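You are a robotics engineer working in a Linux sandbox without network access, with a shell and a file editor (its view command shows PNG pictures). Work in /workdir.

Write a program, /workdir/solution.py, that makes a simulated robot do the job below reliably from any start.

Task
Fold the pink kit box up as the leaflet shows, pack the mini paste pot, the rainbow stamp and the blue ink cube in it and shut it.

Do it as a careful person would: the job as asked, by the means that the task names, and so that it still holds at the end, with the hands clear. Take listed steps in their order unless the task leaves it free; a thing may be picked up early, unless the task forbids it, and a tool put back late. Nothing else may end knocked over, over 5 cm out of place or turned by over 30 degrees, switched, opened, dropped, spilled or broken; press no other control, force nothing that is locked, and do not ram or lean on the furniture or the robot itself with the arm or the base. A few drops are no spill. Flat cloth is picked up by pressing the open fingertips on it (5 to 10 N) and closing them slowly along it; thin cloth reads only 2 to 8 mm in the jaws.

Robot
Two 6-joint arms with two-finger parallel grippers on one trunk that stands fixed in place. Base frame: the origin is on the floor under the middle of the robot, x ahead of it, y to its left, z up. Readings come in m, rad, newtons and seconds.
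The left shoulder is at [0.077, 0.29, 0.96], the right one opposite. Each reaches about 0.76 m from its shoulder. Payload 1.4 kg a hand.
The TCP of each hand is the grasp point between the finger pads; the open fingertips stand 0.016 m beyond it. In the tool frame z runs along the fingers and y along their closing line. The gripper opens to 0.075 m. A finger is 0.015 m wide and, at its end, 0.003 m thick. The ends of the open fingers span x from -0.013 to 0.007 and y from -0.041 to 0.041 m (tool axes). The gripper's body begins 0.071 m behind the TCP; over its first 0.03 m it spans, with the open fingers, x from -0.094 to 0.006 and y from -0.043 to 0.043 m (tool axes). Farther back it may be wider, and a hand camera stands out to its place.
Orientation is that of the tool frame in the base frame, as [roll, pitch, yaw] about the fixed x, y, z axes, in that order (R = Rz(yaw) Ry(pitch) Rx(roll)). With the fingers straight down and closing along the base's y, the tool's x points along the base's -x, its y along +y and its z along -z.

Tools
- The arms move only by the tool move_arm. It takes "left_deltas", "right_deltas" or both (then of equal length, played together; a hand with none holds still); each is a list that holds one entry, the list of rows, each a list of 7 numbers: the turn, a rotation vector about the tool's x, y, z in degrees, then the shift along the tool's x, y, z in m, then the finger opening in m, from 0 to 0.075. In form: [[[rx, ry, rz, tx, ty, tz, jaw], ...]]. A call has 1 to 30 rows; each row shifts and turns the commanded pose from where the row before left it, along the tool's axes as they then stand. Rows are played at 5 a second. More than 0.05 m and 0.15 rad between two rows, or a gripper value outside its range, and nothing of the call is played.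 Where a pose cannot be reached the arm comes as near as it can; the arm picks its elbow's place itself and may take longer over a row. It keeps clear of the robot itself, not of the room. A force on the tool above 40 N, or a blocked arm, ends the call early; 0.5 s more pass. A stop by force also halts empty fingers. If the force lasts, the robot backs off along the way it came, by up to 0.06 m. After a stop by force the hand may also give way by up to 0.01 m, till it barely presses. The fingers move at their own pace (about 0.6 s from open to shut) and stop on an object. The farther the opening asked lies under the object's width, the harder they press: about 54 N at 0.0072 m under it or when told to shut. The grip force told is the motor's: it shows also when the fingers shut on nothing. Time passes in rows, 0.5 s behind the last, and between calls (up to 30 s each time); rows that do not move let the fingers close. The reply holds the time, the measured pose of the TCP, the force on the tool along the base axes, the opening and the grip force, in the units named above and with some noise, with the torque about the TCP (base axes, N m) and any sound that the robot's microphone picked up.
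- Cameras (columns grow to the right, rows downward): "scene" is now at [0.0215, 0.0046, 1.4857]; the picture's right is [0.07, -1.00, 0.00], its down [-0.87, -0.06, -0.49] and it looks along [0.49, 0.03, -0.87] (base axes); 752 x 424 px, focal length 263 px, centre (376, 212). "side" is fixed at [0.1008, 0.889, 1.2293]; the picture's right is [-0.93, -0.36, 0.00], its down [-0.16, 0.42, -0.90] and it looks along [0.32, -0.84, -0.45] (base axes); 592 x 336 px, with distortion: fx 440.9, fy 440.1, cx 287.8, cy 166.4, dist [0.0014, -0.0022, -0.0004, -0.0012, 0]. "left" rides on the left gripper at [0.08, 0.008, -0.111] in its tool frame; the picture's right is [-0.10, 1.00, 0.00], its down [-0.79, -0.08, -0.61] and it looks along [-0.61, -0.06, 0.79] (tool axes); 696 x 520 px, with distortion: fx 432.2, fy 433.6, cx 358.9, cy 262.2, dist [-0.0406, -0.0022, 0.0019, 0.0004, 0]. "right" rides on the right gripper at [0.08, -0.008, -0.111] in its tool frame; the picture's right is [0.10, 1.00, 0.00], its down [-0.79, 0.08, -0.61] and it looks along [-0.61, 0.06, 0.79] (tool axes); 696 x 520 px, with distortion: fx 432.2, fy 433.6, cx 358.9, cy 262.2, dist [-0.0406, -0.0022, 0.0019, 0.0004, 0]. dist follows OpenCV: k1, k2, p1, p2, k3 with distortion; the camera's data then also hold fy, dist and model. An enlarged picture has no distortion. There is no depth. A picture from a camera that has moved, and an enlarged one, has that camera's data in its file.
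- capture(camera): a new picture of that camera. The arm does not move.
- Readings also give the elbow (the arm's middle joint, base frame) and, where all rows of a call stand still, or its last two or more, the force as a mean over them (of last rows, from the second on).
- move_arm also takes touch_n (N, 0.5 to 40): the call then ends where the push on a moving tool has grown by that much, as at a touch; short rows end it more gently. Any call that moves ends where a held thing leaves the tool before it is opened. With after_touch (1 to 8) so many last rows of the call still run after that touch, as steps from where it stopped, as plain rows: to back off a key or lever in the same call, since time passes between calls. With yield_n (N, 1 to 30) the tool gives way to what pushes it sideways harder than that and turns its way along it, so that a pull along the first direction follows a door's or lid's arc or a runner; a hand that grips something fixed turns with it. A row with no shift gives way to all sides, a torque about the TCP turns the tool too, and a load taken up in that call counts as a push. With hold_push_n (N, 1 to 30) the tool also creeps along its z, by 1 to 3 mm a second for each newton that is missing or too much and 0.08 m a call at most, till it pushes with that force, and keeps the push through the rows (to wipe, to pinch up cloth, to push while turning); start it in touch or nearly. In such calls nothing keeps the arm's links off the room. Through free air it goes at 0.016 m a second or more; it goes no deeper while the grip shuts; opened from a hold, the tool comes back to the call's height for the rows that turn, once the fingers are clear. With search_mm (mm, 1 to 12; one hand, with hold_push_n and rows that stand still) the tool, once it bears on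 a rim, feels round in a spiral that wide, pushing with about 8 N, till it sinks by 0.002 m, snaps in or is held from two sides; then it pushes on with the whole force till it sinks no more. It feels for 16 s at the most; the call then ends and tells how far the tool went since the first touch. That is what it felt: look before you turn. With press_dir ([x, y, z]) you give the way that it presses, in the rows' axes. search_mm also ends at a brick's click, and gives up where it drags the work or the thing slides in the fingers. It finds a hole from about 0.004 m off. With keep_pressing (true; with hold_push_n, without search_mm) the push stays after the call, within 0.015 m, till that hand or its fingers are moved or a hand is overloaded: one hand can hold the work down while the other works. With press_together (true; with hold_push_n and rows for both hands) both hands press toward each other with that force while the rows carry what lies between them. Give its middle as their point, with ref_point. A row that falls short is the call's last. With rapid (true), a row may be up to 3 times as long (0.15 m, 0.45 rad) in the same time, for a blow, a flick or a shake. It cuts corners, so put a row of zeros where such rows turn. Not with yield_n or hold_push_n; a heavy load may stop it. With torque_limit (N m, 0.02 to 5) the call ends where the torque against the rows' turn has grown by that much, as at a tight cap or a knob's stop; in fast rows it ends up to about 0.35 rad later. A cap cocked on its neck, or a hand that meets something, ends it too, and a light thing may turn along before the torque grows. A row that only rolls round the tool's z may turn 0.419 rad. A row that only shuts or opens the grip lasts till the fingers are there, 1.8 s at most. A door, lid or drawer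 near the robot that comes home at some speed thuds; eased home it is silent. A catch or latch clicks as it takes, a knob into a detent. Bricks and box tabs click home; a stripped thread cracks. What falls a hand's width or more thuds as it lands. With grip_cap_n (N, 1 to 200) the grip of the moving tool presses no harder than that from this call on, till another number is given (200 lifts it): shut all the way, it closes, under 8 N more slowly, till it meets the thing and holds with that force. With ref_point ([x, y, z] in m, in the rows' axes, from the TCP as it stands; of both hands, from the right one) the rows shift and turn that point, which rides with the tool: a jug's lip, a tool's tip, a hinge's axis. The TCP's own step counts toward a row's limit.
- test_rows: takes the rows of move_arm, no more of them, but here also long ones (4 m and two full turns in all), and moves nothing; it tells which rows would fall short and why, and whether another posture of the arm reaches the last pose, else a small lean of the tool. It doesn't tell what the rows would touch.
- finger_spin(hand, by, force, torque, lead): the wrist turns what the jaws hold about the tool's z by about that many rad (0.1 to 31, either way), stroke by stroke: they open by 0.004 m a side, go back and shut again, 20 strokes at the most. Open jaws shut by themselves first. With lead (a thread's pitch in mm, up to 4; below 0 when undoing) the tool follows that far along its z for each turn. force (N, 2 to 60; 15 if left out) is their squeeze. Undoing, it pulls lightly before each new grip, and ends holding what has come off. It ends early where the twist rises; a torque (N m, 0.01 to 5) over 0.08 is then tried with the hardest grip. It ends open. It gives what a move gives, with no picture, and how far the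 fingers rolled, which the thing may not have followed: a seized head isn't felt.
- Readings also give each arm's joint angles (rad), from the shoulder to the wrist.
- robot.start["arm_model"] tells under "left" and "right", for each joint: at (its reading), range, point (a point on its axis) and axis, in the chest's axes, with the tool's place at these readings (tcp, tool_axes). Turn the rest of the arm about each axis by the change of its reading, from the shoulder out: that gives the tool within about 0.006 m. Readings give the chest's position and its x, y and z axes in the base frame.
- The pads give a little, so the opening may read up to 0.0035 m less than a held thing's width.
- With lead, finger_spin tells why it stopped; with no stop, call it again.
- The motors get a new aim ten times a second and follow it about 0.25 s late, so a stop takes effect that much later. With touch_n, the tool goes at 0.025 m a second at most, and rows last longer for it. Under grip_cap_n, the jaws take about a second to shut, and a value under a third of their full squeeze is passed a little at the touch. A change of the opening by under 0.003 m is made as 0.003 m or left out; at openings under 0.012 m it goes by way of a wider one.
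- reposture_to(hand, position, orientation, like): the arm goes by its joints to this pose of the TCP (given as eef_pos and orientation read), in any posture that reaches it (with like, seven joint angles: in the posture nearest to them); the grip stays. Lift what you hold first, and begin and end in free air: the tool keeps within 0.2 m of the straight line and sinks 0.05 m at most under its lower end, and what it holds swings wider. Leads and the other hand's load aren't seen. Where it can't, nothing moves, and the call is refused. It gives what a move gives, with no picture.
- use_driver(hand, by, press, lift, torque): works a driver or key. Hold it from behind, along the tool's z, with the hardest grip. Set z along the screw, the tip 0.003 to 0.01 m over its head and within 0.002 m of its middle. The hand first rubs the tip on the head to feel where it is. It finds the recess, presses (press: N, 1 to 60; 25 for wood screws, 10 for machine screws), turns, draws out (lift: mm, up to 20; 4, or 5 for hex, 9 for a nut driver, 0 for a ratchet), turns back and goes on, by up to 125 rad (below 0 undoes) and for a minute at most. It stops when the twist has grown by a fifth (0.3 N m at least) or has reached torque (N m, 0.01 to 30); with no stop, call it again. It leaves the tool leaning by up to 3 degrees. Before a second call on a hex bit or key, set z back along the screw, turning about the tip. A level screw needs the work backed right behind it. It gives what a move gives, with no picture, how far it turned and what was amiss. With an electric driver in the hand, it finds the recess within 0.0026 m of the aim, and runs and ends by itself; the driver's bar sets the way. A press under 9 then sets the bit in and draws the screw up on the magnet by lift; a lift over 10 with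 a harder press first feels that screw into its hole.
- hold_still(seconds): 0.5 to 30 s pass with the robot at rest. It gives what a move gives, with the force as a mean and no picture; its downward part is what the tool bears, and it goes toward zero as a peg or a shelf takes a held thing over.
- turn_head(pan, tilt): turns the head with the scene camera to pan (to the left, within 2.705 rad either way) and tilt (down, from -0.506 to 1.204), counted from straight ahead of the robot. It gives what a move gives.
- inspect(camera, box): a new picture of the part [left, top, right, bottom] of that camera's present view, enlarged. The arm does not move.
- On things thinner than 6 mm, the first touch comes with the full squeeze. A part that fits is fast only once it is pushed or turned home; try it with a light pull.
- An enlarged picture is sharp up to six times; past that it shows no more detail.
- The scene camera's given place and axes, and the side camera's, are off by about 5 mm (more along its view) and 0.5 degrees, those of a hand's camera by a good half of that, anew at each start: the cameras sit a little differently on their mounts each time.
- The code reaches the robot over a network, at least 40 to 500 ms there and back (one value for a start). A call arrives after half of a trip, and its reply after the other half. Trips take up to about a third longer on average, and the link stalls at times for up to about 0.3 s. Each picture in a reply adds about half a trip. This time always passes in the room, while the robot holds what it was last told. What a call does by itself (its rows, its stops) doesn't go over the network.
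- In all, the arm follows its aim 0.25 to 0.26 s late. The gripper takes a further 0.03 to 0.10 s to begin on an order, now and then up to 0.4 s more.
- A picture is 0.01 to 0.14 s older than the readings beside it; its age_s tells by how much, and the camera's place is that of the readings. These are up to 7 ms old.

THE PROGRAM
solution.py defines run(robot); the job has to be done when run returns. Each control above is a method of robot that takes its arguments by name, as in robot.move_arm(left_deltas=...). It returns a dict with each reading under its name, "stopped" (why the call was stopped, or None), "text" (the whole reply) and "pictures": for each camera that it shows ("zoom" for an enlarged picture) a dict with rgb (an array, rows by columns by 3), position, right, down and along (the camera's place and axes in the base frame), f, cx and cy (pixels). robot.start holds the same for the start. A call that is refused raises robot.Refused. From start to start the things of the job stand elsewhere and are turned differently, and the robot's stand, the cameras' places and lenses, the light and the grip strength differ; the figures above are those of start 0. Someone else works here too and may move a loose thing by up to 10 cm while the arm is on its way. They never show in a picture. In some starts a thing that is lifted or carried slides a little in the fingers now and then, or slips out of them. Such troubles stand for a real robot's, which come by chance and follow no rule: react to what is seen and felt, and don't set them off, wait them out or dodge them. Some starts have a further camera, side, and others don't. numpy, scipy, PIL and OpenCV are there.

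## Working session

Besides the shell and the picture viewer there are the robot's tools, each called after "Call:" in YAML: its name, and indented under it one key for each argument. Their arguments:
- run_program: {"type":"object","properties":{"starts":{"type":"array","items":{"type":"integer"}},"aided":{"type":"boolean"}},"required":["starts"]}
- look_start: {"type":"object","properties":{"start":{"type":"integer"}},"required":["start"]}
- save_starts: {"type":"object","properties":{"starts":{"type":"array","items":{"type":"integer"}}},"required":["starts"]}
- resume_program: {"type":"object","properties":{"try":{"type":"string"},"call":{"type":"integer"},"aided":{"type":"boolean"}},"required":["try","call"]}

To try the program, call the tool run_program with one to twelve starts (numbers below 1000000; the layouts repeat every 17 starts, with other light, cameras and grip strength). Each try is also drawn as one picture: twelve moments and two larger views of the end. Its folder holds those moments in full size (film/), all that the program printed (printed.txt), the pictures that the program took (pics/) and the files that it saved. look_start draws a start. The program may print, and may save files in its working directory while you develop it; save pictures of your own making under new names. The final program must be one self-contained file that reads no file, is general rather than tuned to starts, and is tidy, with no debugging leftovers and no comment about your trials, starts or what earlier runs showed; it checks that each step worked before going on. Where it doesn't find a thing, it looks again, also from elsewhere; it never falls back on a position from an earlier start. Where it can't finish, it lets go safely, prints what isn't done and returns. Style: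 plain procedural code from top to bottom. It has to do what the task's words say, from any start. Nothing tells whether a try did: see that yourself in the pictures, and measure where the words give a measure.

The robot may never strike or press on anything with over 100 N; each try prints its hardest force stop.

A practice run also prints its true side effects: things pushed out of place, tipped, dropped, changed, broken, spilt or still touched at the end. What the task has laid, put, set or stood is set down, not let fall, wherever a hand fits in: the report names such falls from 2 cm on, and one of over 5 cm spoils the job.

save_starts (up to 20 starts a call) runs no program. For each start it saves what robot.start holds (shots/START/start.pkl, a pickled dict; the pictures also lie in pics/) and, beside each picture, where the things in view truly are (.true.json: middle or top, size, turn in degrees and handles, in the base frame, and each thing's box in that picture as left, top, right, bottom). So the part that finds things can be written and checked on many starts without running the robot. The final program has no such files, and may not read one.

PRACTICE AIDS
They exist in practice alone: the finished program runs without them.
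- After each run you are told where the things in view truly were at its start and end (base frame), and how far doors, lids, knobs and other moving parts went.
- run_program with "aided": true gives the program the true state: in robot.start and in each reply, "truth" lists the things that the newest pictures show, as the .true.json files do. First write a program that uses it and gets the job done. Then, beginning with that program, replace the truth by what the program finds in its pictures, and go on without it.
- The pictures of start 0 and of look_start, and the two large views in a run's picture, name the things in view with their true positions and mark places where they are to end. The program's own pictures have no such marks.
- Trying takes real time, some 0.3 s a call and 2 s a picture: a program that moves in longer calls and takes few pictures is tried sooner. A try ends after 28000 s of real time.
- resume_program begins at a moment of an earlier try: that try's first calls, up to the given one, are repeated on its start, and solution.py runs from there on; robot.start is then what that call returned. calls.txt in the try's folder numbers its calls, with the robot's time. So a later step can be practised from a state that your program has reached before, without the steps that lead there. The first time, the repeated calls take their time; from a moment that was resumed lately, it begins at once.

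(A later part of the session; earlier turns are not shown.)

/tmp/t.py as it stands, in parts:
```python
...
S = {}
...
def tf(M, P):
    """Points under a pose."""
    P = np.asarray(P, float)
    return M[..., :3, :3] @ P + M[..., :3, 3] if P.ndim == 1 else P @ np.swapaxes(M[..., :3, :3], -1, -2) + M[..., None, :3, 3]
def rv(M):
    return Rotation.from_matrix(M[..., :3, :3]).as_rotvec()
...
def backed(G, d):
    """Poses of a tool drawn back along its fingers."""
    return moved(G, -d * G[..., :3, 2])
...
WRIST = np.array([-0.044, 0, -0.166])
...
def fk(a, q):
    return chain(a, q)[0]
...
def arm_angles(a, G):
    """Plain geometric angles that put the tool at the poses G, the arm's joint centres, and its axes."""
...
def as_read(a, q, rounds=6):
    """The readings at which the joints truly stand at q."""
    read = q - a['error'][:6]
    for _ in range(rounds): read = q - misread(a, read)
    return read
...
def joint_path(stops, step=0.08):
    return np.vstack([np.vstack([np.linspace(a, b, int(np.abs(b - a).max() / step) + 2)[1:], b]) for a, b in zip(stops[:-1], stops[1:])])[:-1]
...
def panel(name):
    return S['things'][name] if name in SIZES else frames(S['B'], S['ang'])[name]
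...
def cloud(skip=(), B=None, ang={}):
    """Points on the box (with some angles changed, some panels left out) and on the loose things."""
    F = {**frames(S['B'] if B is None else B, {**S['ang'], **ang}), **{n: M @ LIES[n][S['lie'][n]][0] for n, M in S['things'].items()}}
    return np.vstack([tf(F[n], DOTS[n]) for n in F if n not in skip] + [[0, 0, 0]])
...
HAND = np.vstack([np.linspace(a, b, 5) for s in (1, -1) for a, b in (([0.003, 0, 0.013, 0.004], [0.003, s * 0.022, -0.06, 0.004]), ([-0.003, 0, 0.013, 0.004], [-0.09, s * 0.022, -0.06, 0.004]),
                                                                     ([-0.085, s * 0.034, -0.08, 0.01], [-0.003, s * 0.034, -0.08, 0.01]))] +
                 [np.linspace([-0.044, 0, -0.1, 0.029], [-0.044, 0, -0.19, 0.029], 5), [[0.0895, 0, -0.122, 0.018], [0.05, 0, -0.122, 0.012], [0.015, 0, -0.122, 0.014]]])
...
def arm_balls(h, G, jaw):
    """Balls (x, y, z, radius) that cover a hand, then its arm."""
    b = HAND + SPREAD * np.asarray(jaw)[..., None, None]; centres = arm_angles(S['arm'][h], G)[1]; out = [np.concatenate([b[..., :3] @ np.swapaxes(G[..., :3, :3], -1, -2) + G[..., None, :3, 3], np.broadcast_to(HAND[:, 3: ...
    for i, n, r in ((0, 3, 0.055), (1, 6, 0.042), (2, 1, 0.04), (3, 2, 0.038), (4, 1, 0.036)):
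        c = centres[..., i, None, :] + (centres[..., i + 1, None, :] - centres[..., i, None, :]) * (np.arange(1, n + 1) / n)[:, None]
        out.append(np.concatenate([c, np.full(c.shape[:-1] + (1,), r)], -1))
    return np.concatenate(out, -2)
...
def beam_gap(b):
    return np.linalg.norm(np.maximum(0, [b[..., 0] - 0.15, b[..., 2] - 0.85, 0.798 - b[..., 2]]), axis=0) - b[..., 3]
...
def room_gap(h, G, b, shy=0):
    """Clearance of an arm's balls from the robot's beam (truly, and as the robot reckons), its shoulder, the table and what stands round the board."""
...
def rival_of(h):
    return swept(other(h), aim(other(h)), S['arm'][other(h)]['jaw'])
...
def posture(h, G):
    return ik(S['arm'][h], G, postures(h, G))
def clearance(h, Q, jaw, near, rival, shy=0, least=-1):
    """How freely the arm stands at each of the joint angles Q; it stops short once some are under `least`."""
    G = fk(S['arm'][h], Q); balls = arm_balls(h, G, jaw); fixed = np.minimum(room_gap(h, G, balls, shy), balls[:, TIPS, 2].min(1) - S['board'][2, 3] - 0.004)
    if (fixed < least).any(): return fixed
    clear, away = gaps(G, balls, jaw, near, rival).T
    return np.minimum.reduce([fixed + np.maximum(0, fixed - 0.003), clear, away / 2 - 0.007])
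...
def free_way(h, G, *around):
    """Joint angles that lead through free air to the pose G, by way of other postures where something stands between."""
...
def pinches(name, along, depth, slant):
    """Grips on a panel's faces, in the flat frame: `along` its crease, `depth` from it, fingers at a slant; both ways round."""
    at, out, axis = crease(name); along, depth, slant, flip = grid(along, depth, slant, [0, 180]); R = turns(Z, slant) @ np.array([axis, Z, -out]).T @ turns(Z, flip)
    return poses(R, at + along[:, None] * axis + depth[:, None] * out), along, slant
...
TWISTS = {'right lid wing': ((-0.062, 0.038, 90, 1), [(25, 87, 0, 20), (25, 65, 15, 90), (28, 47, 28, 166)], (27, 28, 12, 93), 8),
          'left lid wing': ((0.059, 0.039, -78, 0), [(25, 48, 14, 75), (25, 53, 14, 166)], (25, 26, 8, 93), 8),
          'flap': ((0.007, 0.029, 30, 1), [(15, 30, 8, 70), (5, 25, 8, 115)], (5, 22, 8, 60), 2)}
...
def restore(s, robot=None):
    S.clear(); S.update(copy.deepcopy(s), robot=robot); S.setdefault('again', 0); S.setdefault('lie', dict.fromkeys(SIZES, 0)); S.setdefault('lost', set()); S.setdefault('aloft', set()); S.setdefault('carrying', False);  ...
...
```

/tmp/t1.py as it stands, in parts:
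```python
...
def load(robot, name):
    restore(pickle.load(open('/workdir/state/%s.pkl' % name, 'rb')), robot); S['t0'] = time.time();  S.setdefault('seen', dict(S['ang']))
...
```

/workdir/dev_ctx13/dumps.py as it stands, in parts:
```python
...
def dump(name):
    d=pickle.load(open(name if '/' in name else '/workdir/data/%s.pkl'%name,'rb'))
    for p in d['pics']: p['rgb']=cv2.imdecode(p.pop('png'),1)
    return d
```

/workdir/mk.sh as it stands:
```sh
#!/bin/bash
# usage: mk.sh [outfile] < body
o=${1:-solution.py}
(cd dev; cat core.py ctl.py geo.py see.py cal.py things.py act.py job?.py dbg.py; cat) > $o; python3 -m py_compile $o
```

```bash
cd /workdir; tail -n 60 data/log_j11.txt | cut -c1-330; echo ======; tail -n 50 data/log_j16.txt | cut -c1-330
```

```text
LOOK 466 lr  B 1/0.1>1/0.3 
OK set the right back ear square 466 fw=90 wt=90 iw=90 l=-2 ls=90 lfe=90 lbe=88 rs=90 rfe=90 rbe=100 rlw=15 916s
== fold the right lid wing
hold front wall right 0.25
LOOK 470 r  B 1/0.3>2/0.1 
  held 479 0 0 0 g5.6 
LOOK 482 l H B 5/2.4>2/0.2 rbe 100>96(100) 
  shown 482 2 0 -3 g5.6 fw=90 wt=87 iw=94 ls=90 lfe=90 lbe=88 rs=89 rfe=90 rbe=100 B 2/0
ANCHOR left [ 0.1 -0.3  1.8 -1.8 -0.4  0.5]
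[ 0.2 -0.3  0.3 -0.5 -0.2  0.1]
LOOK 488 l H B 2/1.1>3/1.9 l -6>-6(-2) 
  held 497 0 0 0 g1.0 
  turned 500 2 -2 6 g1.4 fw=90 wt=87 iw=94 l=16 flap=-21 ls=90 lfe=90 rs=89 rfe=90 rlw=159 B 4/1
LOOK 513 lr  B 10/4.9>1/0.2 
OK fold the right lid wing 513 fw=90 wt=90 iw=90 bw=18 flap=-9 ls=90 lfe=90 lbe=88 rs=90 rfe=90 rbe=100 rlw=95 1029s
== fold the left lid wing
hold front wall right 0.0
LOOK 517 r  B 8/0.1>1/0.0 
  held 522 0 0 0 g5.6 
LOOK 525 l H B 4/1.4>4/1.2 bw 17>-14(-36) BAD
  shown 525 0 -3 -2 g5.6 fw=90 wt=87 iw=94 bw=-36 ls=90 lfe=90 lbe=87 rs=89 rfe=90 rbe=100 B 4/1
ends [ 0.1967 -0.0651] 33
Trouble: the left hand finds no free way
go twist grasp travel free_way
LOOK 534 lr  B 3/0.7>2/0.8 bw -14>0(-3) 
== fold the left lid wing
hold front wall right 0.304
ANCHOR right [-0.2  1.9 -2.2  1.3  0.2  0.2]
[-0.1  1.1 -1.   1.   0.4  0.3]
LOOK 539 r  B 2/0.8>2/0.7 bw 0>1(-3) 
  held 545 0 0 0 g5.6 
LOOK 548 l H B 5/1.9>2/0.5 rbe 99>93(100) BAD
  shown 548 1 -2 -3 g5.6 fw=90 wt=86 iw=95 flap=-8 ls=90 lfe=90 lbe=87 rs=89 rfe=90 rbe=100 B 2/1
Trouble: left hand out of reach, approached as far as the arm can: row 1 (row 1: the arm would meet the robot's body; short by 0.009 m and 0.07 rad)
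go twist grasp travel swing run_joints send play
ANCHOR left [ 1.1 -2.3  0.8 -1.9  2.8  0.2]
[ 0.4 -0.6  0.8 -0.6  0.6  0.2]
LOOK 563 lr  B 3/0.7>2/0.6 bw -9>0(-3) 
== fold the left lid wing
hold front wall right 0.237
LOOK 567 r  B 2/0.6>2/0.6 bw 0>1(-3) 
  held 581 0 0 0 g5.6 
LOOK 584 l H B 3/1.6>2/0.4 lbe 87>84(87) 
  shown 584 2 0 -2 g5.6 fw=90 wt=85 iw=96 flap=-7 ls=90 lfe=90 lbe=87 rs=89 rfe=90 rbe=100 B 1/0
Trouble: left hand out of reach, approached as far as the arm can: row 1 (row 1: the arm would meet the robot's body; short by 0.01 m and 0.07 rad)
go twist grasp travel swing run_joints send play
ANCHOR left [ 0.6 -2.3  0.7 -1.9  2.9 -0.5]
[ 0.4 -0.6  0.7 -0.5  0.7 -0.3]
LOOK 599 lr  B 3/0.9>2/0.8 bw -16>1(-3) l 0>-0(4) 
== fold the left lid wing
hold front wall right 0.483
LOOK 603 r  B 2/0.7>2/0.7 bw 1>0(-3) 
  held 610 0 0 0 g5.6 
LOOK 613 l H B 4/1.7>2/0.4 rbe 100>92(100) BAD
  shown 613 2 0 -2 g5.6 fw=90 wt=84 iw=96 flap=-6 ls=90 lfe=90 lbe=87 rs=89 rfe=90 rbe=100 B 1/0
Trouble: left hand out of reach, approached as far as the arm can: row 1 (row 1: the arm would meet the robot's body; short by 0.009 m and 0.07 rad)
go twist grasp travel swing run_joints send play
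LOOK 627 lr  B 4/0.5>1/0.5 
Trouble: could not fold the left lid wing
ensure
======
LOOK 474 l H B 2/1.1>2/0.5 
  shown 474 -1 0 -1 g5.5 fw=90 wt=88 iw=93 ls=89 lfe=90 lbe=88 rs=89 rfe=90 rbe=96 B 2/1
LOOK 479 l H B 3/0.5>3/1.1 
  held 485 0 0 0 g1.1 
  turned 488 3 -1 5 g1.1 fw=90 wt=88 iw=92 l=19 flap=-21 ls=89 lfe=90 rs=89 rfe=90 rlw=160 B 3/4
LOOK 501 lr  B 1/0.6>2/0.4 
OK fold the right lid wing 501 fw=90 wt=90 iw=90 bw=28 l=6 flap=-7 ls=90 lfe=90 lbe=88 rs=90 rfe=90 rbe=97 rlw=95 1023s
== fold the left lid wing
hold front wall right 0.24
LOOK 505 r  B 2/0.5>2/0.4 
  held 514 0 0 0 g5.5 
LOOK 517 l H B 4/0.7>1/0.5 bw 27>13(21) BAD
  shown 517 -2 -2 -2 g5.5 fw=90 wt=88 iw=93 bw=21 ls=89 lfe=90 lbe=89 rs=89 rfe=90 rbe=96 B 1/0
Trouble: left hand out of reach, approached as far as the arm can: row 1 (row 1: the arm would meet the robot's body; short by 0.015 m and 0.07 rad)
go twist grasp travel swing run_joints send play
LOOK 533 lr  B 4/0.7>10/0.0 [-4, -8, 0][0, 0, 0] l -3>10(6) flap -7>-19(-70) llw 0>25(0) BAD
== fold the left lid wing
hold front wall right 0.335
LOOK 537 r  B 13/0.1>2/0.1 flap -19>-19(-70) lbe 81>81(89) rbe 81>84(96) BAD
  held 541 0 0 0 g5.5 
LOOK 544 l H B 2/0.5>1/0.1 bw 13>3(20) lbe 81>81(88) rbe 84>84(96) BAD
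  shown 544 -1 -1 -1 g5.5 fw=90 wt=88 iw=92 bw=20 ls=89 lfe=90 lbe=88 rs=89 rfe=90 rbe=96 B 1/0
Trouble: left hand out of reach, approached as far as the arm can: row 28 (row 28: the arm can't take that pose from this posture; short by 0.004 m and 0.035 rad)
go twist grasp travel swing run_joints send play
ANCHOR left [-2.   0.4 -1.5  0.7 -0.4 -0.4]
[-0.5  0.3 -0.4  0.5 -0.5 -0.2]
LOOK 557 lr  B 1/0.6>1/0.2 flap -20>-45(-70) llw 24>6(0) BAD
== fold the left lid wing
hold front wall right 0.279
ANCHOR right [-0.   1.2 -1.9  1.   0.5  0.3]
[ 0.1  1.1 -1.   0.9  0.5  0.3]
LOOK 562 r  B 1/0.2>3/0.0 flap -45>-45(-70) BAD
  held 570 0 0 0 g5.5 
LOOK 573 l H B 5/0.6>2/1.2 bw 22>2(20) BAD
  shown 573 0 -4 -1 g5.5 fw=90 wt=88 iw=93 bw=20 ls=89 lfe=90 lbe=88 rs=89 rfe=90 rbe=95 B 2/1
Trouble: left hand out of reach, approached as far as the arm can: row 1 (row 1: the arm would meet the robot's body; short by 0.006 m and 0.052 rad)
go twist grasp travel swing run_joints send play
LOOK 587 lr  B 5/0.8>3/0.1 flap -45>-52(-70) llw 5>5(0) BAD
== fold the left lid wing
hold front wall right 0.483
LOOK 591 r  B 3/0.1>3/0.4 flap -52>-52(-70) BAD
  held 600 0 0 0 g5.7 
LOOK 603 l H B 6/1.2>2/1.0 bw 21>3(21) BAD
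  shown 603 1 -3 0 g5.5 fw=90 wt=87 iw=93 bw=21 ls=89 lfe=90 lbe=88 rs=89 rfe=90 rbe=95 B 3/1
ends [ 0.1441 -0.0582] 32
Trouble: the left hand finds no free way
go twist grasp travel free_way
LOOK 612 lr  B 6/0.7>3/0.2 
Trouble: could not fold the left lid wing
ensure
```

```bash
cd /workdir; cat dev/see.py; cat dev/dumps.py v.sh
```

```text
# ---- seeing the box ---------------------------------------------------------------------
HINGES = list(PANELS)[1:]
STEP = 7
def border(name):
    """Points along a panel's free edges and its own crease, and the way out from each."""
    c = np.array(PANELS[name][3]); P, out = [], []
    for a, b in zip(c, np.roll(c, 1, 0)):
        t = np.arange(0.003, np.linalg.norm(b - a) - 0.002, 0.005); d = unit(b - a); n = np.array([d[1], -d[0]])
        P += list(a + t[:, None] * d); out += [n * np.sign(n @ (a - c.mean(0)))] * len(t)
    children = [np.float32(panel[3]) for panel in PANELS.values() if panel[0] == name]
    k = [all(cv2.pointPolygonTest(child, tuple(p), True) < -0.001 for child in children) for p in P]; P, out = np.array(P)[k], np.array(out)[k]
    P[:, 1] -= 0.002 * (P[:, 1] < -0.191) * (np.abs(np.abs(P[:, 0]) - 0.0452) < 0.017)
    return np.c_[P, np.full(len(P), CARD / 2)], np.c_[out, np.zeros(len(P))]
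BORDERS = {name: border(name) for name in HINGES}
CORNERS = {name: np.array([(*c, CARD / 2) for c in panel[3]]) for name, panel in PANELS.items()}
def pixels(v, P):
    """Where points in a camera's frame show in its picture."""
    return P[..., :2] / np.maximum(P[..., 2:], 0.02) * v['f'] + v['centre']
def sample(image, uv):
    """A picture's values at many places; zero outside it."""
    n = uv[..., 0].size; flat = np.zeros((n // 1024 * 1024 + 1024, 2), np.float32); flat[:n] = uv.reshape(-1, 2)
    return cv2.remap(image, flat.reshape(-1, 1024, 2), None, cv2.INTER_LINEAR).reshape(len(flat), -1)[:n].reshape(uv.shape[:-1] + image.shape[2:])
def robot_hides(M, rays):
    """Which rays of the camera at M may meet a hand, an arm or the beam."""
    rays = rays @ M[:3, :3].T; hands = [(inv(here(h)), gap(h)) for h in H]
    balls = np.vstack([swept(h, here(h), 0)[-13:] for h in H]); t = np.full(len(rays), 0.04); hit = np.zeros(len(rays), bool); live = np.arange(len(rays))
    for _ in range(24):
        P = M[:3, 3] + t[live, None] * rays[live]; beam = np.linalg.norm(np.maximum(0, [P[:, 0] - 0.15, P[:, 2] - 0.85, 0.8 - P[:, 2]]), axis=0)
        d = np.minimum.reduce([hand_distance(tf(G, P), jaw) for G, jaw in hands] + [(cdist(P, balls[:, :3]) - balls[:, 3]).min(1) - 0.004, beam - 0.008])
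        met = d < 0.001 + 0.005 * t[live]; hit[live[met]] = True; t[live] += d; live = live[~met & (P[:, 2] > 0.72)]
    return hit
def prepare(camera, picture, M):
    """A picture without distortion, taken from the pose M, with maps of what is pink, of its edges, and of what may be hidden."""
    f = picture['f']; K = np.array([[f, 0, picture['cx']], [0, picture.get('fy', f), picture['cy']], [0, 0, 1.]]); plain = K.copy(); plain[1, 1] = f
    rgb = cv2.undistort(picture['rgb'], K, np.array(picture.get('dist', [0.] * 5)), None, plain).astype(np.float32) * S['balance'][camera]
    rgb = cv2.GaussianBlur(rgb, (0, 0), 0.8); r, g, b = np.moveaxis(rgb, -1, 0); tint = (r + b) / 2 - g
    pink = ((tint > 0.085 * g + 4) & (r > b + 2) & (b > g) & (r > 62)).astype(np.uint8); inner = cv2.erode(cv2.morphologyEx(pink, cv2.MORPH_CLOSE, np.ones((7, 7))), np.ones((5, 5)))
    slope = lambda image: [cv2.Sobel(image, cv2.CV_32F, *d) / 8 for d in ((1, 0), (0, 1))]
    height, width = g.shape; u, w = np.meshgrid(np.arange(STEP // 2, width, STEP), np.arange(STEP // 2, height, STEP))
    rays = unit(np.stack([u - K[0, 2], w - K[1, 2], f + 0 * u], -1).reshape(-1, 3)); hidden = robot_hides(M, rays)
    shown = lambda: cv2.erode(cv2.resize(1 - np.float32(hidden.reshape(u.shape)), None, None, STEP, STEP, cv2.INTER_NEAREST), np.ones((7, 7)), borderValue=0); clear = shown()
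    for thing in S['things'].values(): hidden |= np.linalg.norm(np.cross(rays, tf(inv(M) @ thing, [0, 0, 0.012])), axis=1) < 0.031
    down = rays @ M[:3, :3].T; reach = (M[2, 3] - S['board'][2, 3]) / np.maximum(1e-3, -down[:, 2]); ground = tf(inv(S['board']), M[:3, 3] + reach[:, None] * down)
    seen = pink[w, u].ravel() > 0; near = cv2.dilate(pink, np.ones((5, 5))); area = (np.minimum(reach, np.linalg.norm(M[:3, 3] - S['B'][:3, 3]) + 0.05) * 1000 * STEP / f) ** 2
    return dict(M=M, f=f, centre=K[:2, 2], rgb=rgb, camera=camera, clear=clear, free=shown(), rays=np.float32(rays), pink=pink,
                bare=g[w, u].ravel()[~seen & ~hidden & (np.abs(ground[:, :2]) < BOARD).all(1)],
                worth=np.float32(area * np.where(seen, (ground[:, 0] < 0.19) & (np.abs(ground[:, 1]) < 0.42), -0.7 * ~hidden)),
                slopes=np.dstack([s * near / 6 for s in slope(tint)] + [s * inner / 0.04 for s in slope(np.log(g + 10))]))
def first_hit(F, P):
    """How many times as far as the points P the first panel lies on their rays; the panels' poses F and the points are in the camera's frame."""
    out = np.float32(99); P = np.float32(np.swapaxes(P, -1, -2))
    for name, M in F.items():
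        V = tf(M, CORNERS[name]); sides = np.cross(V, np.roll(V, 1, -2)); sides *= np.sign(dot(sides, V.mean(-2, keepdims=True)))
        d = np.float32(np.concatenate([sides, (M[..., :3, 2] / (dot(M[..., :3, 2], V[..., 0, :]) + 1e-9))[..., None, :]], -2)) @ P
        out = np.where(d[..., :-1, :].min(-2) > 0, np.minimum(out, 1 / np.maximum(1e-6, d[..., -1, :])), out)
    return out
def edges(v, F, names, offsets):
    """For the borders of these panels: where they show, the way across, whether they stand free and in sight, and how much of an edge lies at each offset."""
    shape = np.broadcast_shapes(*[F[n].shape for n in names]); M = np.stack([np.broadcast_to(F[n], shape) for n in names], -3)
    M = M[..., np.repeat(range(len(names)), [len(BORDERS[n][0]) for n in names]), :3, :]; P, out = (np.vstack([BORDERS[n][i] for n in names]) for i in (0, 1))
    P, out, up = np.einsum('...ij,...j', M[..., :3], P) + M[..., 3], np.einsum('...ij,...j', M[..., :3], out), M[..., 2]
    across = unit(np.cross(np.cross(out, up), P)); across *= np.sign(dot(across, out)); n = unit(across[..., :2])
    uv = pixels(v, P + across * np.abs(dot(across, up)) * CARD / 2); beyond = first_hit(F, P + 0.0025 * across)
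    shown = ((beyond - 1) * P[..., 2] > 0.008) & (sample(v['free'], uv) > 0.5) & (P[..., 2] > 0.05)
    g = sample(v['slopes'], uv[..., None, :] + n[..., None, :] * offsets[:, None]); g = g[..., 0::2] * n[..., None, :1] + g[..., 1::2] * n[..., None, 1:]
    return uv, n, shown, np.where(beyond[..., None] > 9, -g[..., 0], np.abs(g[..., 1])), beyond > 9
def agreement(views, B, ang, names=()):
    """How well states of the box explain the pictures, in square millimetres: by what is pink, and by the edges of the named panels."""
    total = 0; offsets = np.arange(-4.5, 5, 1.5)
    for v in views:
        F = frames(inv(v['M']) @ B, ang); total = total + (first_hit(F, v['rays']) < 9) @ v['worth']
        if names:
            _, _, shown, strength, _ = edges(v, F, names, offsets)
            total = total + 20 * (shown * ((np.minimum(1, strength) * np.exp(-offsets ** 2 / 40)).max(-1) - 0.4)).sum(-1)
    return total
def slide_to_fit(views, B, ang, most):
    """The place on the table where the box covers the pink best."""
    x, y, yaw = grid(*[[0, -1, 1]] * 3)
    for step in 0.002 * 2 ** np.arange(int(np.log2(most / 0.002)), -1, -1):
        for _ in range(8):
            C = poses(turns(Z, 300 * step * yaw) @ B[:3, :3], B[:3, 3] + step * np.c_[x, y, 0 * x]); i = (agreement(views, C, ang) - 15 * (x * x + y * y + yaw * yaw)).argmax(); B = C[i]
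            if i == 0: break
    return B
def below(name):
    """A panel and all that hang on it."""
    return [name] + [n for child, panel in PANELS.items() if panel[0] == name for n in below(child)]
GROUPS = [(['back wall', 'lid'], 10), (['left side'], 4), (['right side'], 4), (['front wall', 'wall top', 'inner wall'], 18)] + [([n], 4) for n in HINGES if 'ear' in n or 'wing' in n or n == 'flap']
MOST = {n: 100 if 'ear' in n else 95 for n in HINGES if n not in ('wall top', 'inner wall')}  # card springs back to no more than this
def scan_hinges(views, B, ang, expected, spread):
    """Try each hinge that has been bent over its whole range; an angle far from the expected one needs good evidence."""
    ang = dict(ang)
    for group, step in GROUPS:
        loose = max(spread[n] for n in group)
        if loose == 0 or loose < 5 and max(ang[n] for n in group) < 6: continue
        for axes in (lambda n: np.arange(0, 109 if len(group) > 1 else 100, step), lambda n: ang[n] + np.arange(-2, 3) * step / 3)[:len(group)]:
            C = {n: np.r_[ang[n], expected[n], c] for n, c in zip(group, grid(*map(axes, group)))}
            doubt = sum(np.minimum(0.4 * (C[n] - expected[n]) ** 2, 120 + 2 * np.abs(C[n] - expected[n])) for n in group) * (1 if loose > 5 else 4)
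            i = (agreement(views, B, {**ang, **C}, below(group[0])) - doubt).argmax(); ang.update({n: C[n][i] for n in group})
    return ang
def fit_edges(views, B, ang, spread, reaches, pivot=(0, 0, 0)):
    """Fit the box's pose and angles, and each camera's pose, to the edges found within `reaches` pixels of where they should be.
    spread: how far the pose (about the box's point `pivot`), the angles and each camera may be off. The cameras' poses are changed in the views."""
    n = 6 + len(HINGES); spread = np.maximum(1e-7, spread); home = [v['M'] for v in views]; x = np.zeros(n + 6 * len(views))
    unpack = lambda x: (B @ poses(Rv(x[..., :3]), x[..., 3:6] + pivot, pivot), {**ang, **{k: ang[k] + np.degrees(x[..., 6 + j]) for j, k in enumerate(HINGES)}})
    for reach in reaches:
        offsets = np.arange(-reach - 1, reach + 1.1, 0.5); J, off, sure = [], [], []
        for i, v in enumerate(views):
            own = np.r_[0:n, n + 6 * i:n + 6 * i + 6]; xs = x[own] + np.vstack([np.zeros(n + 6), 1e-5 * np.eye(n + 6)]); C, a = unpack(xs)
            F = frames(inv(home[i] @ nudge(xs[:, n:])) @ C, a); _, across, shown, g, outer = edges(v, {k: M[0] for k, M in F.items()}, HINGES, offsets)
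            uv = pixels(v, np.concatenate([tf(F[k], BORDERS[k][0]) for k in HINGES], 1))
            peak = (g[:, 2:-2] >= g[:, 1:-3]) & (g[:, 2:-2] >= g[:, 3:-1]); j = (peak * g[:, 2:-2] * np.exp(-(offsets[2:-2] / reach) ** 2)).argmax(1)
            top = np.take_along_axis(g, j[:, None] + np.arange(5), 1); k = shown & (top[:, 2] > 0.45) & peak.any(1); w = np.maximum(1e-6, top - 0.5 * top[:, 2:3])
            rows = np.zeros((k.sum(), len(x))); rows[:, own] = ((uv[1:] - uv[0]) * across).sum(-1).T[k] / 1e-5
            J.append(rows); off.append((offsets[j + 2] + w @ np.arange(-1, 1.1, 0.5) / w.sum(1))[k]); sure.append((np.minimum(1, top[:, 2]) ** 2 * np.where(outer, 1, 0.3))[k])
        J, off, sure = np.vstack(J), np.concatenate(off), np.concatenate(sure); d = 0 * x; scale = max(0.6, reach / 4)
        for _ in range(6):
            w = sure / (1 + ((off - J @ d) / scale) ** 2) ** 2 / scale ** 2; A = J.T @ (J * w[:, None]) + np.diag(spread ** -2)
            d = np.linalg.solve(A, J.T @ (w * off) - x / spread ** 2)
        x = x + d
    for i, v in enumerate(views): v['M'] = home[i] @ nudge(x[n + 6 * i:])
    C, a = unpack(x)
    return C, {k: float(a[k]) for k in a}, inv(A), off - J @ d
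def camera_pose(picture):
    return poses(Rv(rv(np.array([picture['right'], picture['down'], picture['along']]).T)), np.array(picture['position']))
def white_balance(rgb):
    """Gains that make the table and the walls grey."""
    p = rgb.reshape(-1, 3).astype(np.float32); p = p[(p.min(1) > 110) & (p.max(1) < 250) & (np.ptp(p, axis=1) < 0.17 * p[:, 1])]
    return np.median(p[:, 1:2] / p, 0) if len(p) > 100 else np.ones(3, np.float32)
def eye(h):
    """The true pose of a hand's camera."""
    return here(h) @ S['arm'][h]['mount'] @ nudge(S['arm'][h]['error'][12:])
def hand_view(h):
    return prepare(h, call('capture', camera=h)['pictures'][h], eye(h))
def scene_view(P):
    """An enlarged picture of the part of the scene that holds the points P."""
    p = S['scene']; size = np.array(p['rgb'].shape[1::-1]); uv = pixels(dict(f=p['f'], centre=[p['cx'], p['cy']]), tf(inv(camera_pose(p)), P))
    low, high = uv.min(0) - 12, uv.max(0) + 12; half = np.clip(((high - low) / size).max(), 1 / 6, 1) * size / 2; middle = np.clip((low + high) / 2, half, size - half)
    p = call('inspect', camera='scene', box=[int(v) for v in (*(middle - half), *(middle + half))])['pictures']['zoom']
    return prepare('scene', p, S['scene fix'] @ camera_pose(p))
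def fit_box(views):
    """Measure the box's pose and the angles of its hinges; those that have been worked on since they were last seen may be anywhere."""
    B, ang = S['B'], S['ang']; homes = [v['M'] for v in views]; cameras = np.concatenate([np.repeat([0.005, 0.0012] if v['camera'] in H else [0.0005, 0.0004], 3) for v in views])
    spread = {n: 0 if S['locked'] and n in FRONT + SIDES else 8 if S['seen'].get(n) != ang[n] else 2 * (ang[n] != 0) for n in HINGES}; spread['wall top'] = min(3, spread['wall top'])
    pushed = any(a['push'].any() for a in S['arm'].values()); pivot = np.zeros(3)
    if S['held'] and not pushed:
        h = next(iter(S['held'])); B = here(h) @ inv(aim(h)) @ B; pivot = tf(inv(B), here(h)[:3, 3]); pose = [0.04, 0.04, 0.05, 0.002, 0.002, 0.001]
    elif pushed and lifted(): pose = [0.04, 0.04, 0.05, 0.006, 0.006, 0.004]
    else: pose = [0, 0, 0.05, 0.006, 0.006, 0]; B = lying()
    if not (pushed or S['held']):
        B = slide_to_fit(views, B, ang, 0.016)
        if explained(views, B, ang) < 0.75: B = search_box(views, B, 0.12, 40)
    for reaches in ((8, 4), (4, 2)):
        ang = scan_hinges(views, B, ang, S['ang'], spread)
        for v, M in zip(views, homes): v['M'] = M
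        B, new, cov, _ = fit_edges(views, B, ang, np.r_[pose, np.radians(list(spread.values())), cameras], reaches, pivot)
        sure = dict(zip(HINGES, np.degrees(np.sqrt(np.diag(cov)[6:])))); ang.update({n: min(new[n], MOST.get(n, 180)) for n in HINGES if spread[n] and sure[n] < 4})
    S['B'], S['ang'], S['seen'] = B, ang, {n: ang[n] for n in HINGES if sure[n] < 2.5}
def unsure(*names):
    """Note that these hinges may have been moved."""
    for name in names: S['seen'].pop(name, None)
import pickle,cv2,numpy as np,glob
def dump(name):
    d=pickle.load(open(name if '/' in name else '/workdir/data/%s.pkl'%name,'rb'))
    for p in d['pics']: p['rgb']=cv2.imdecode(p.pop('png'),1)
    return d
#!/bin/bash
# v.sh run pattern cols scale [last n]
python3 - "$@" <<'P'
import sys,glob,re; sys.path.insert(0,'/workdir/dev')
import cam
a=sys.argv; run=sorted(glob.glob('/workdir/runs/'+a[1]+'*'))[-1]
fs=[f for f in sorted(glob.glob(run+'/pics/*.png')) if re.search(a[2],f.split('/')[-1]) and '/000_' not in f]
if len(a)>5: fs=eval('fs['+a[5]+']')
print(len(fs)); cam.montage(fs,'/tmp/a.png',int(a[3]),float(a[4]))
P
```

```bash
cd /workdir; cat > dev/show.py <<'E'
import sys, pickle, cv2, numpy as np
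ims = []
for n in sys.argv[1:]:
    d = pickle.load(open('/workdir/data/%s.pkl' % n, 'rb'))
    row = [cv2.imdecode(p['png'], 1)[..., ::-1] for p in d['pics']]
    row = [cv2.resize(r, (int(r.shape[1] * 380 / r.shape[0]), 380)) for r in row]; ims.append(np.hstack(row))
w = max(i.shape[1] for i in ims)
cv2.imwrite('/tmp/a.png', np.vstack([np.pad(i, ((0, 0), (0, w - i.shape[1]), (0, 0))) for i in ims]))
E
python3 dev/show.py j11_0517 j11_0525 j11_0548
```

```text
(no output)
```

View /tmp/a.png

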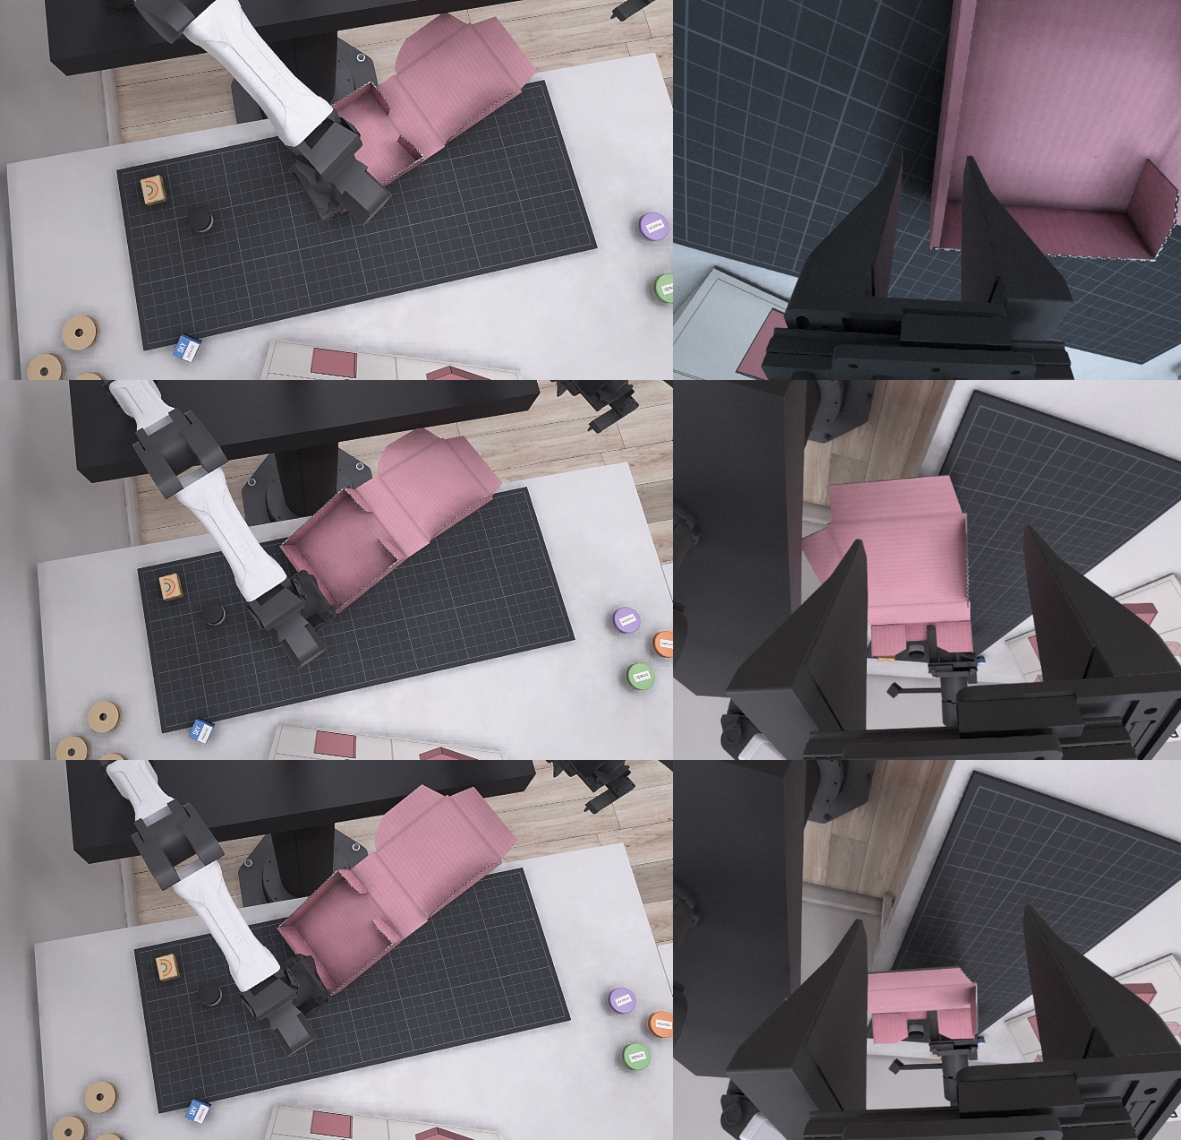

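```bash
cd /workdir; sed -n '546,566p' runs/068_start1031/calls.txt | cut -c1-200; cat > /tmp/b.txt <<'E'
from dumps import dump
for name in ('j11_0548', 'j16_0517'):
    d = dump(name); restore(d['prior']); S['fake'] = 1; S['ang'].update(d['ang']); h = 'left'; a = S['arm'][h]
    print(name, 'range', np.degrees(a['range']).round().tolist(), 'error', np.degrees(a['error'][:6]).round(1), S['B'][:3, 3], np.degrees(rv(S['B'])))
    (along, depth, slant, flip), way, kept, seconds = TWISTS['left lid wing']; G = backed(panel('left lid wing') @ pinches('left lid wing', [along], [depth], [slant])[0][flip], 0.045)
    around = 0.04, cloud(), rival_of(h)
    for shy in (0, 0.012, 0.025):
        w = free_way(h, G, *around, shy); P = joint_path([a['aim']] + w); print(shy, len(P), np.degrees([a['aim']] + w).round().tolist(), np.degrees(as_read(a, w[-1])).round())
    print(G[:3]); print(tf(G, WRIST), clearance(h, P, *around).round(3))
E
./mk.sh /tmp/t.py < /tmp/b.txt; OMP_NUM_THREADS=1 python3 /tmp/t.py
```

```text
546 1012.0 s move_arm
547 1012.1 s inspect
548 1012.2 s capture
549 1013.8 s capture
550 1014.9 s move_arm
551 1021.2 s move_arm
552 1022.0 s move_arm
553 1022.8 s move_arm
554 1025.6 s move_arm
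555 1026.6 s move_arm
556 1027.5 s move_arm
557 1029.8 s move_arm
558 1034.5 s move_arm
559 1035.3 s reposture_to
560 1038.9 s move_arm
561 1039.0 s inspect
562 1039.1 s capture
563 1039.3 s capture
564 1042.8 s move_arm
565 1046.6 s move_arm
566 1046.7 s inspect
j11_0548 range [[-148.0, 173.0], [-88.0, 118.0], [2.0, 175.0], [-88.0, 88.0], [2.0, 178.0], [-118.0, 118.0]] error [ 0.6  0.   0.6  5.3 -0.5  1.2] [0.38   0.03   0.7879] [34.436   7.6343 24.2128]
ends [ 0.083  -0.0466] 33
  File "/tmp/t.py", line 1518, in <module>
    w = free_way(h, G, *around, shy); P = joint_path([a['aim']] + w); print(shy, len(P), np.degrees([a['aim']] + w).round().tolist(), np.degrees(as_read(a, w[-1])).round())
  File "/tmp/t.py", line 782, in free_way
    if score == np.inf: note('ends', ends, len(nodes)); raise Trouble('the %s hand finds no free way' % h)
                                                        ^^^^^^^^^^^^^^^^^^^^^^^^^^^^^^^^^^^^^^^^^^^^^^^^^^
Trouble: the left hand finds no free way
```

```bash
cd /workdir; cat > /tmp/b.txt <<'E'
from dumps import dump
import glob
for name, ang in (('j11_0548', {'back wall': -9}), ('j11_0584', {'back wall': -16}), ('j16_0517', {'back wall': 13}), ('j16_0517', {'back wall': 21})):
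    d = dump(name); restore(d['prior']); S['fake'] = 1; S['ang'].update(ang); h = 'left'; a = S['arm'][h]
    print(name, 'error', np.degrees(a['error'][:6]).round(1), S['B'][:3, 3], np.degrees(rv(S['B'])))
    (along, depth, slant, flip), way, kept, seconds = TWISTS['left lid wing']; G = backed(panel('left lid wing') @ pinches('left lid wing', [along], [depth], [slant])[0][flip], 0.045)
    q = posture(h, G); b = arm_balls(h, G, 0.04); Gr = fk(a, as_read(a, q)); br = arm_balls(h, Gr, 0.04)
    print(' q', np.degrees(q).round(), 'read', np.degrees(as_read(a, q)).round(), 'tcp', G[:3, 3], 'z', G[:3, 2], 'x', G[:3, 0], 'wrist', tf(G, WRIST), 'beam', beam_gap(b).min().round(3), beam_gap(br).min().round(3), beam_gap(br).argmin(), 'room', room_gap(h, G, b).round(3))
    print(' shoulder', (np.linalg.norm(br[:len(HAND), :2] - a['point'][0, :2], axis=-1) - br[:len(HAND), 3]).min().round(3), arm_angles(a, Gr)[1].round(3).tolist())
print(a['point'], a['axis'], a['zero'], a['sign'])
E
./mk.sh /tmp/t.py < /tmp/b.txt; OMP_NUM_THREADS=1 python3 /tmp/t.py; grep -l "meet the robot" data/log_*.txt | xargs grep -c "meet the robot"
```

```text
j11_0548 error [ 0.6  0.   0.6  5.3 -0.5  1.2] [0.38   0.03   0.7879] [34.436   7.6343 24.2128]
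 q [-151.  -23.  166.   99.  110.   73.] read [-159.  -20.  160.   92.  117.   66.] tcp [0.1473 0.2313 0.9418] z [ 0.5586 -0.7059 -0.4355] x [0.8104 0.5765 0.1049] wrist [0.0189 0.3231 1.0095] beam 0.064 0.048 20 room -0.069
 shoulder -0.004 [[0.041, 0.307, 0.96], [0.127, 0.275, 1.208], [-0.064, 0.346, 1.058], [-0.092, 0.357, 1.019], [-0.037, 0.337, 0.974], [-0.009, 0.326, 1.013]]
j11_0584 error [ 0.6  0.   0.6  5.3 -0.5  1.2] [0.38   0.03   0.7879] [34.436   7.6343 24.2128]
 q [-141.    3.  168.   79.  103.   82.] read [-150.    3.  163.   77.  111.   76.] tcp [0.1425 0.2415 0.9151] z [ 0.5784 -0.7484 -0.3247] x [0.8034 0.5915 0.0678] wrist [0.0112 0.3397 0.9661] beam 0.031 0.018 20 room -0.072
 shoulder 0.004 [[0.043, 0.31, 0.96], [0.032, 0.316, 1.224], [-0.072, 0.376, 1.002], [-0.093, 0.388, 0.958], [-0.036, 0.355, 0.923], [-0.016, 0.344, 0.967]]
j16_0517 error [ 0.6 -0.  -0.1  0.2  3.7 -3.1] [0.38   0.03   0.7805] [26.7182  5.9233 24.5274]
 q [110. -68. 148.  74. 129. -50.] read [116. -67. 147.  79. 127. -38.] tcp [0.1627 0.1982 0.9845] z [ 0.4789 -0.5351 -0.6959] x [0.8248 0.5458 0.1479] wrist [0.0469 0.263  1.0935] beam 0.088 0.089 38 room -0.012
 shoulder 0.002 [[0.051, 0.282, 0.96], [0.157, 0.501, 1.062], [0.057, 0.294, 1.165], [0.037, 0.252, 1.183], [0.025, 0.228, 1.114], [0.045, 0.27, 1.096]]
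j16_0517 error [ 0.6 -0.  -0.1  0.2  3.7 -3.1] [0.38   0.03   0.7805] [26.7182  5.9233 24.5274]
 q [ 87. -57. 140.  66. 114. -71.] read [ 86. -58. 139.  69. 110. -67.] tcp [0.1731 0.1759 1.0065] z [ 0.4352 -0.4413 -0.7848] x [0.8341 0.5259 0.1668] wrist [0.0642 0.226  1.1294] beam 0.104 0.102 38 room 0.025
 shoulder 0.027 [[0.061, 0.28, 0.96], [0.047, 0.503, 1.1], [0.062, 0.271, 1.197], [0.065, 0.227, 1.222], [0.067, 0.19, 1.157], [0.064, 0.233, 1.132]]
[[0.06   0.3    0.9192]
 [0.0755 0.2874 0.9601]
 [0.1014 0.2663 1.222 ]
 [0.2949 0.109  1.2602]
 [0.3261 0.0837 1.1865]
 [0.2958 0.1085 1.1509]] [[ 0.      0.     -1.    ]
 [ 0.6308  0.776   0.    ]
 [ 0.6308  0.776   0.    ]
 [ 0.6308  0.776   0.    ]
 [ 0.7759 -0.6307  0.0094]
 [-0.0089  0.004   1.    ]] [ 0.      1.5712  0.2394 -0.2396  1.5707  3.1416] [-1.  1.  1.  1.  1. -1.]
data/log_10.txt:5
data/log_e1.txt:1
data/log_j11.txt:3
data/log_j16.txt:2
```

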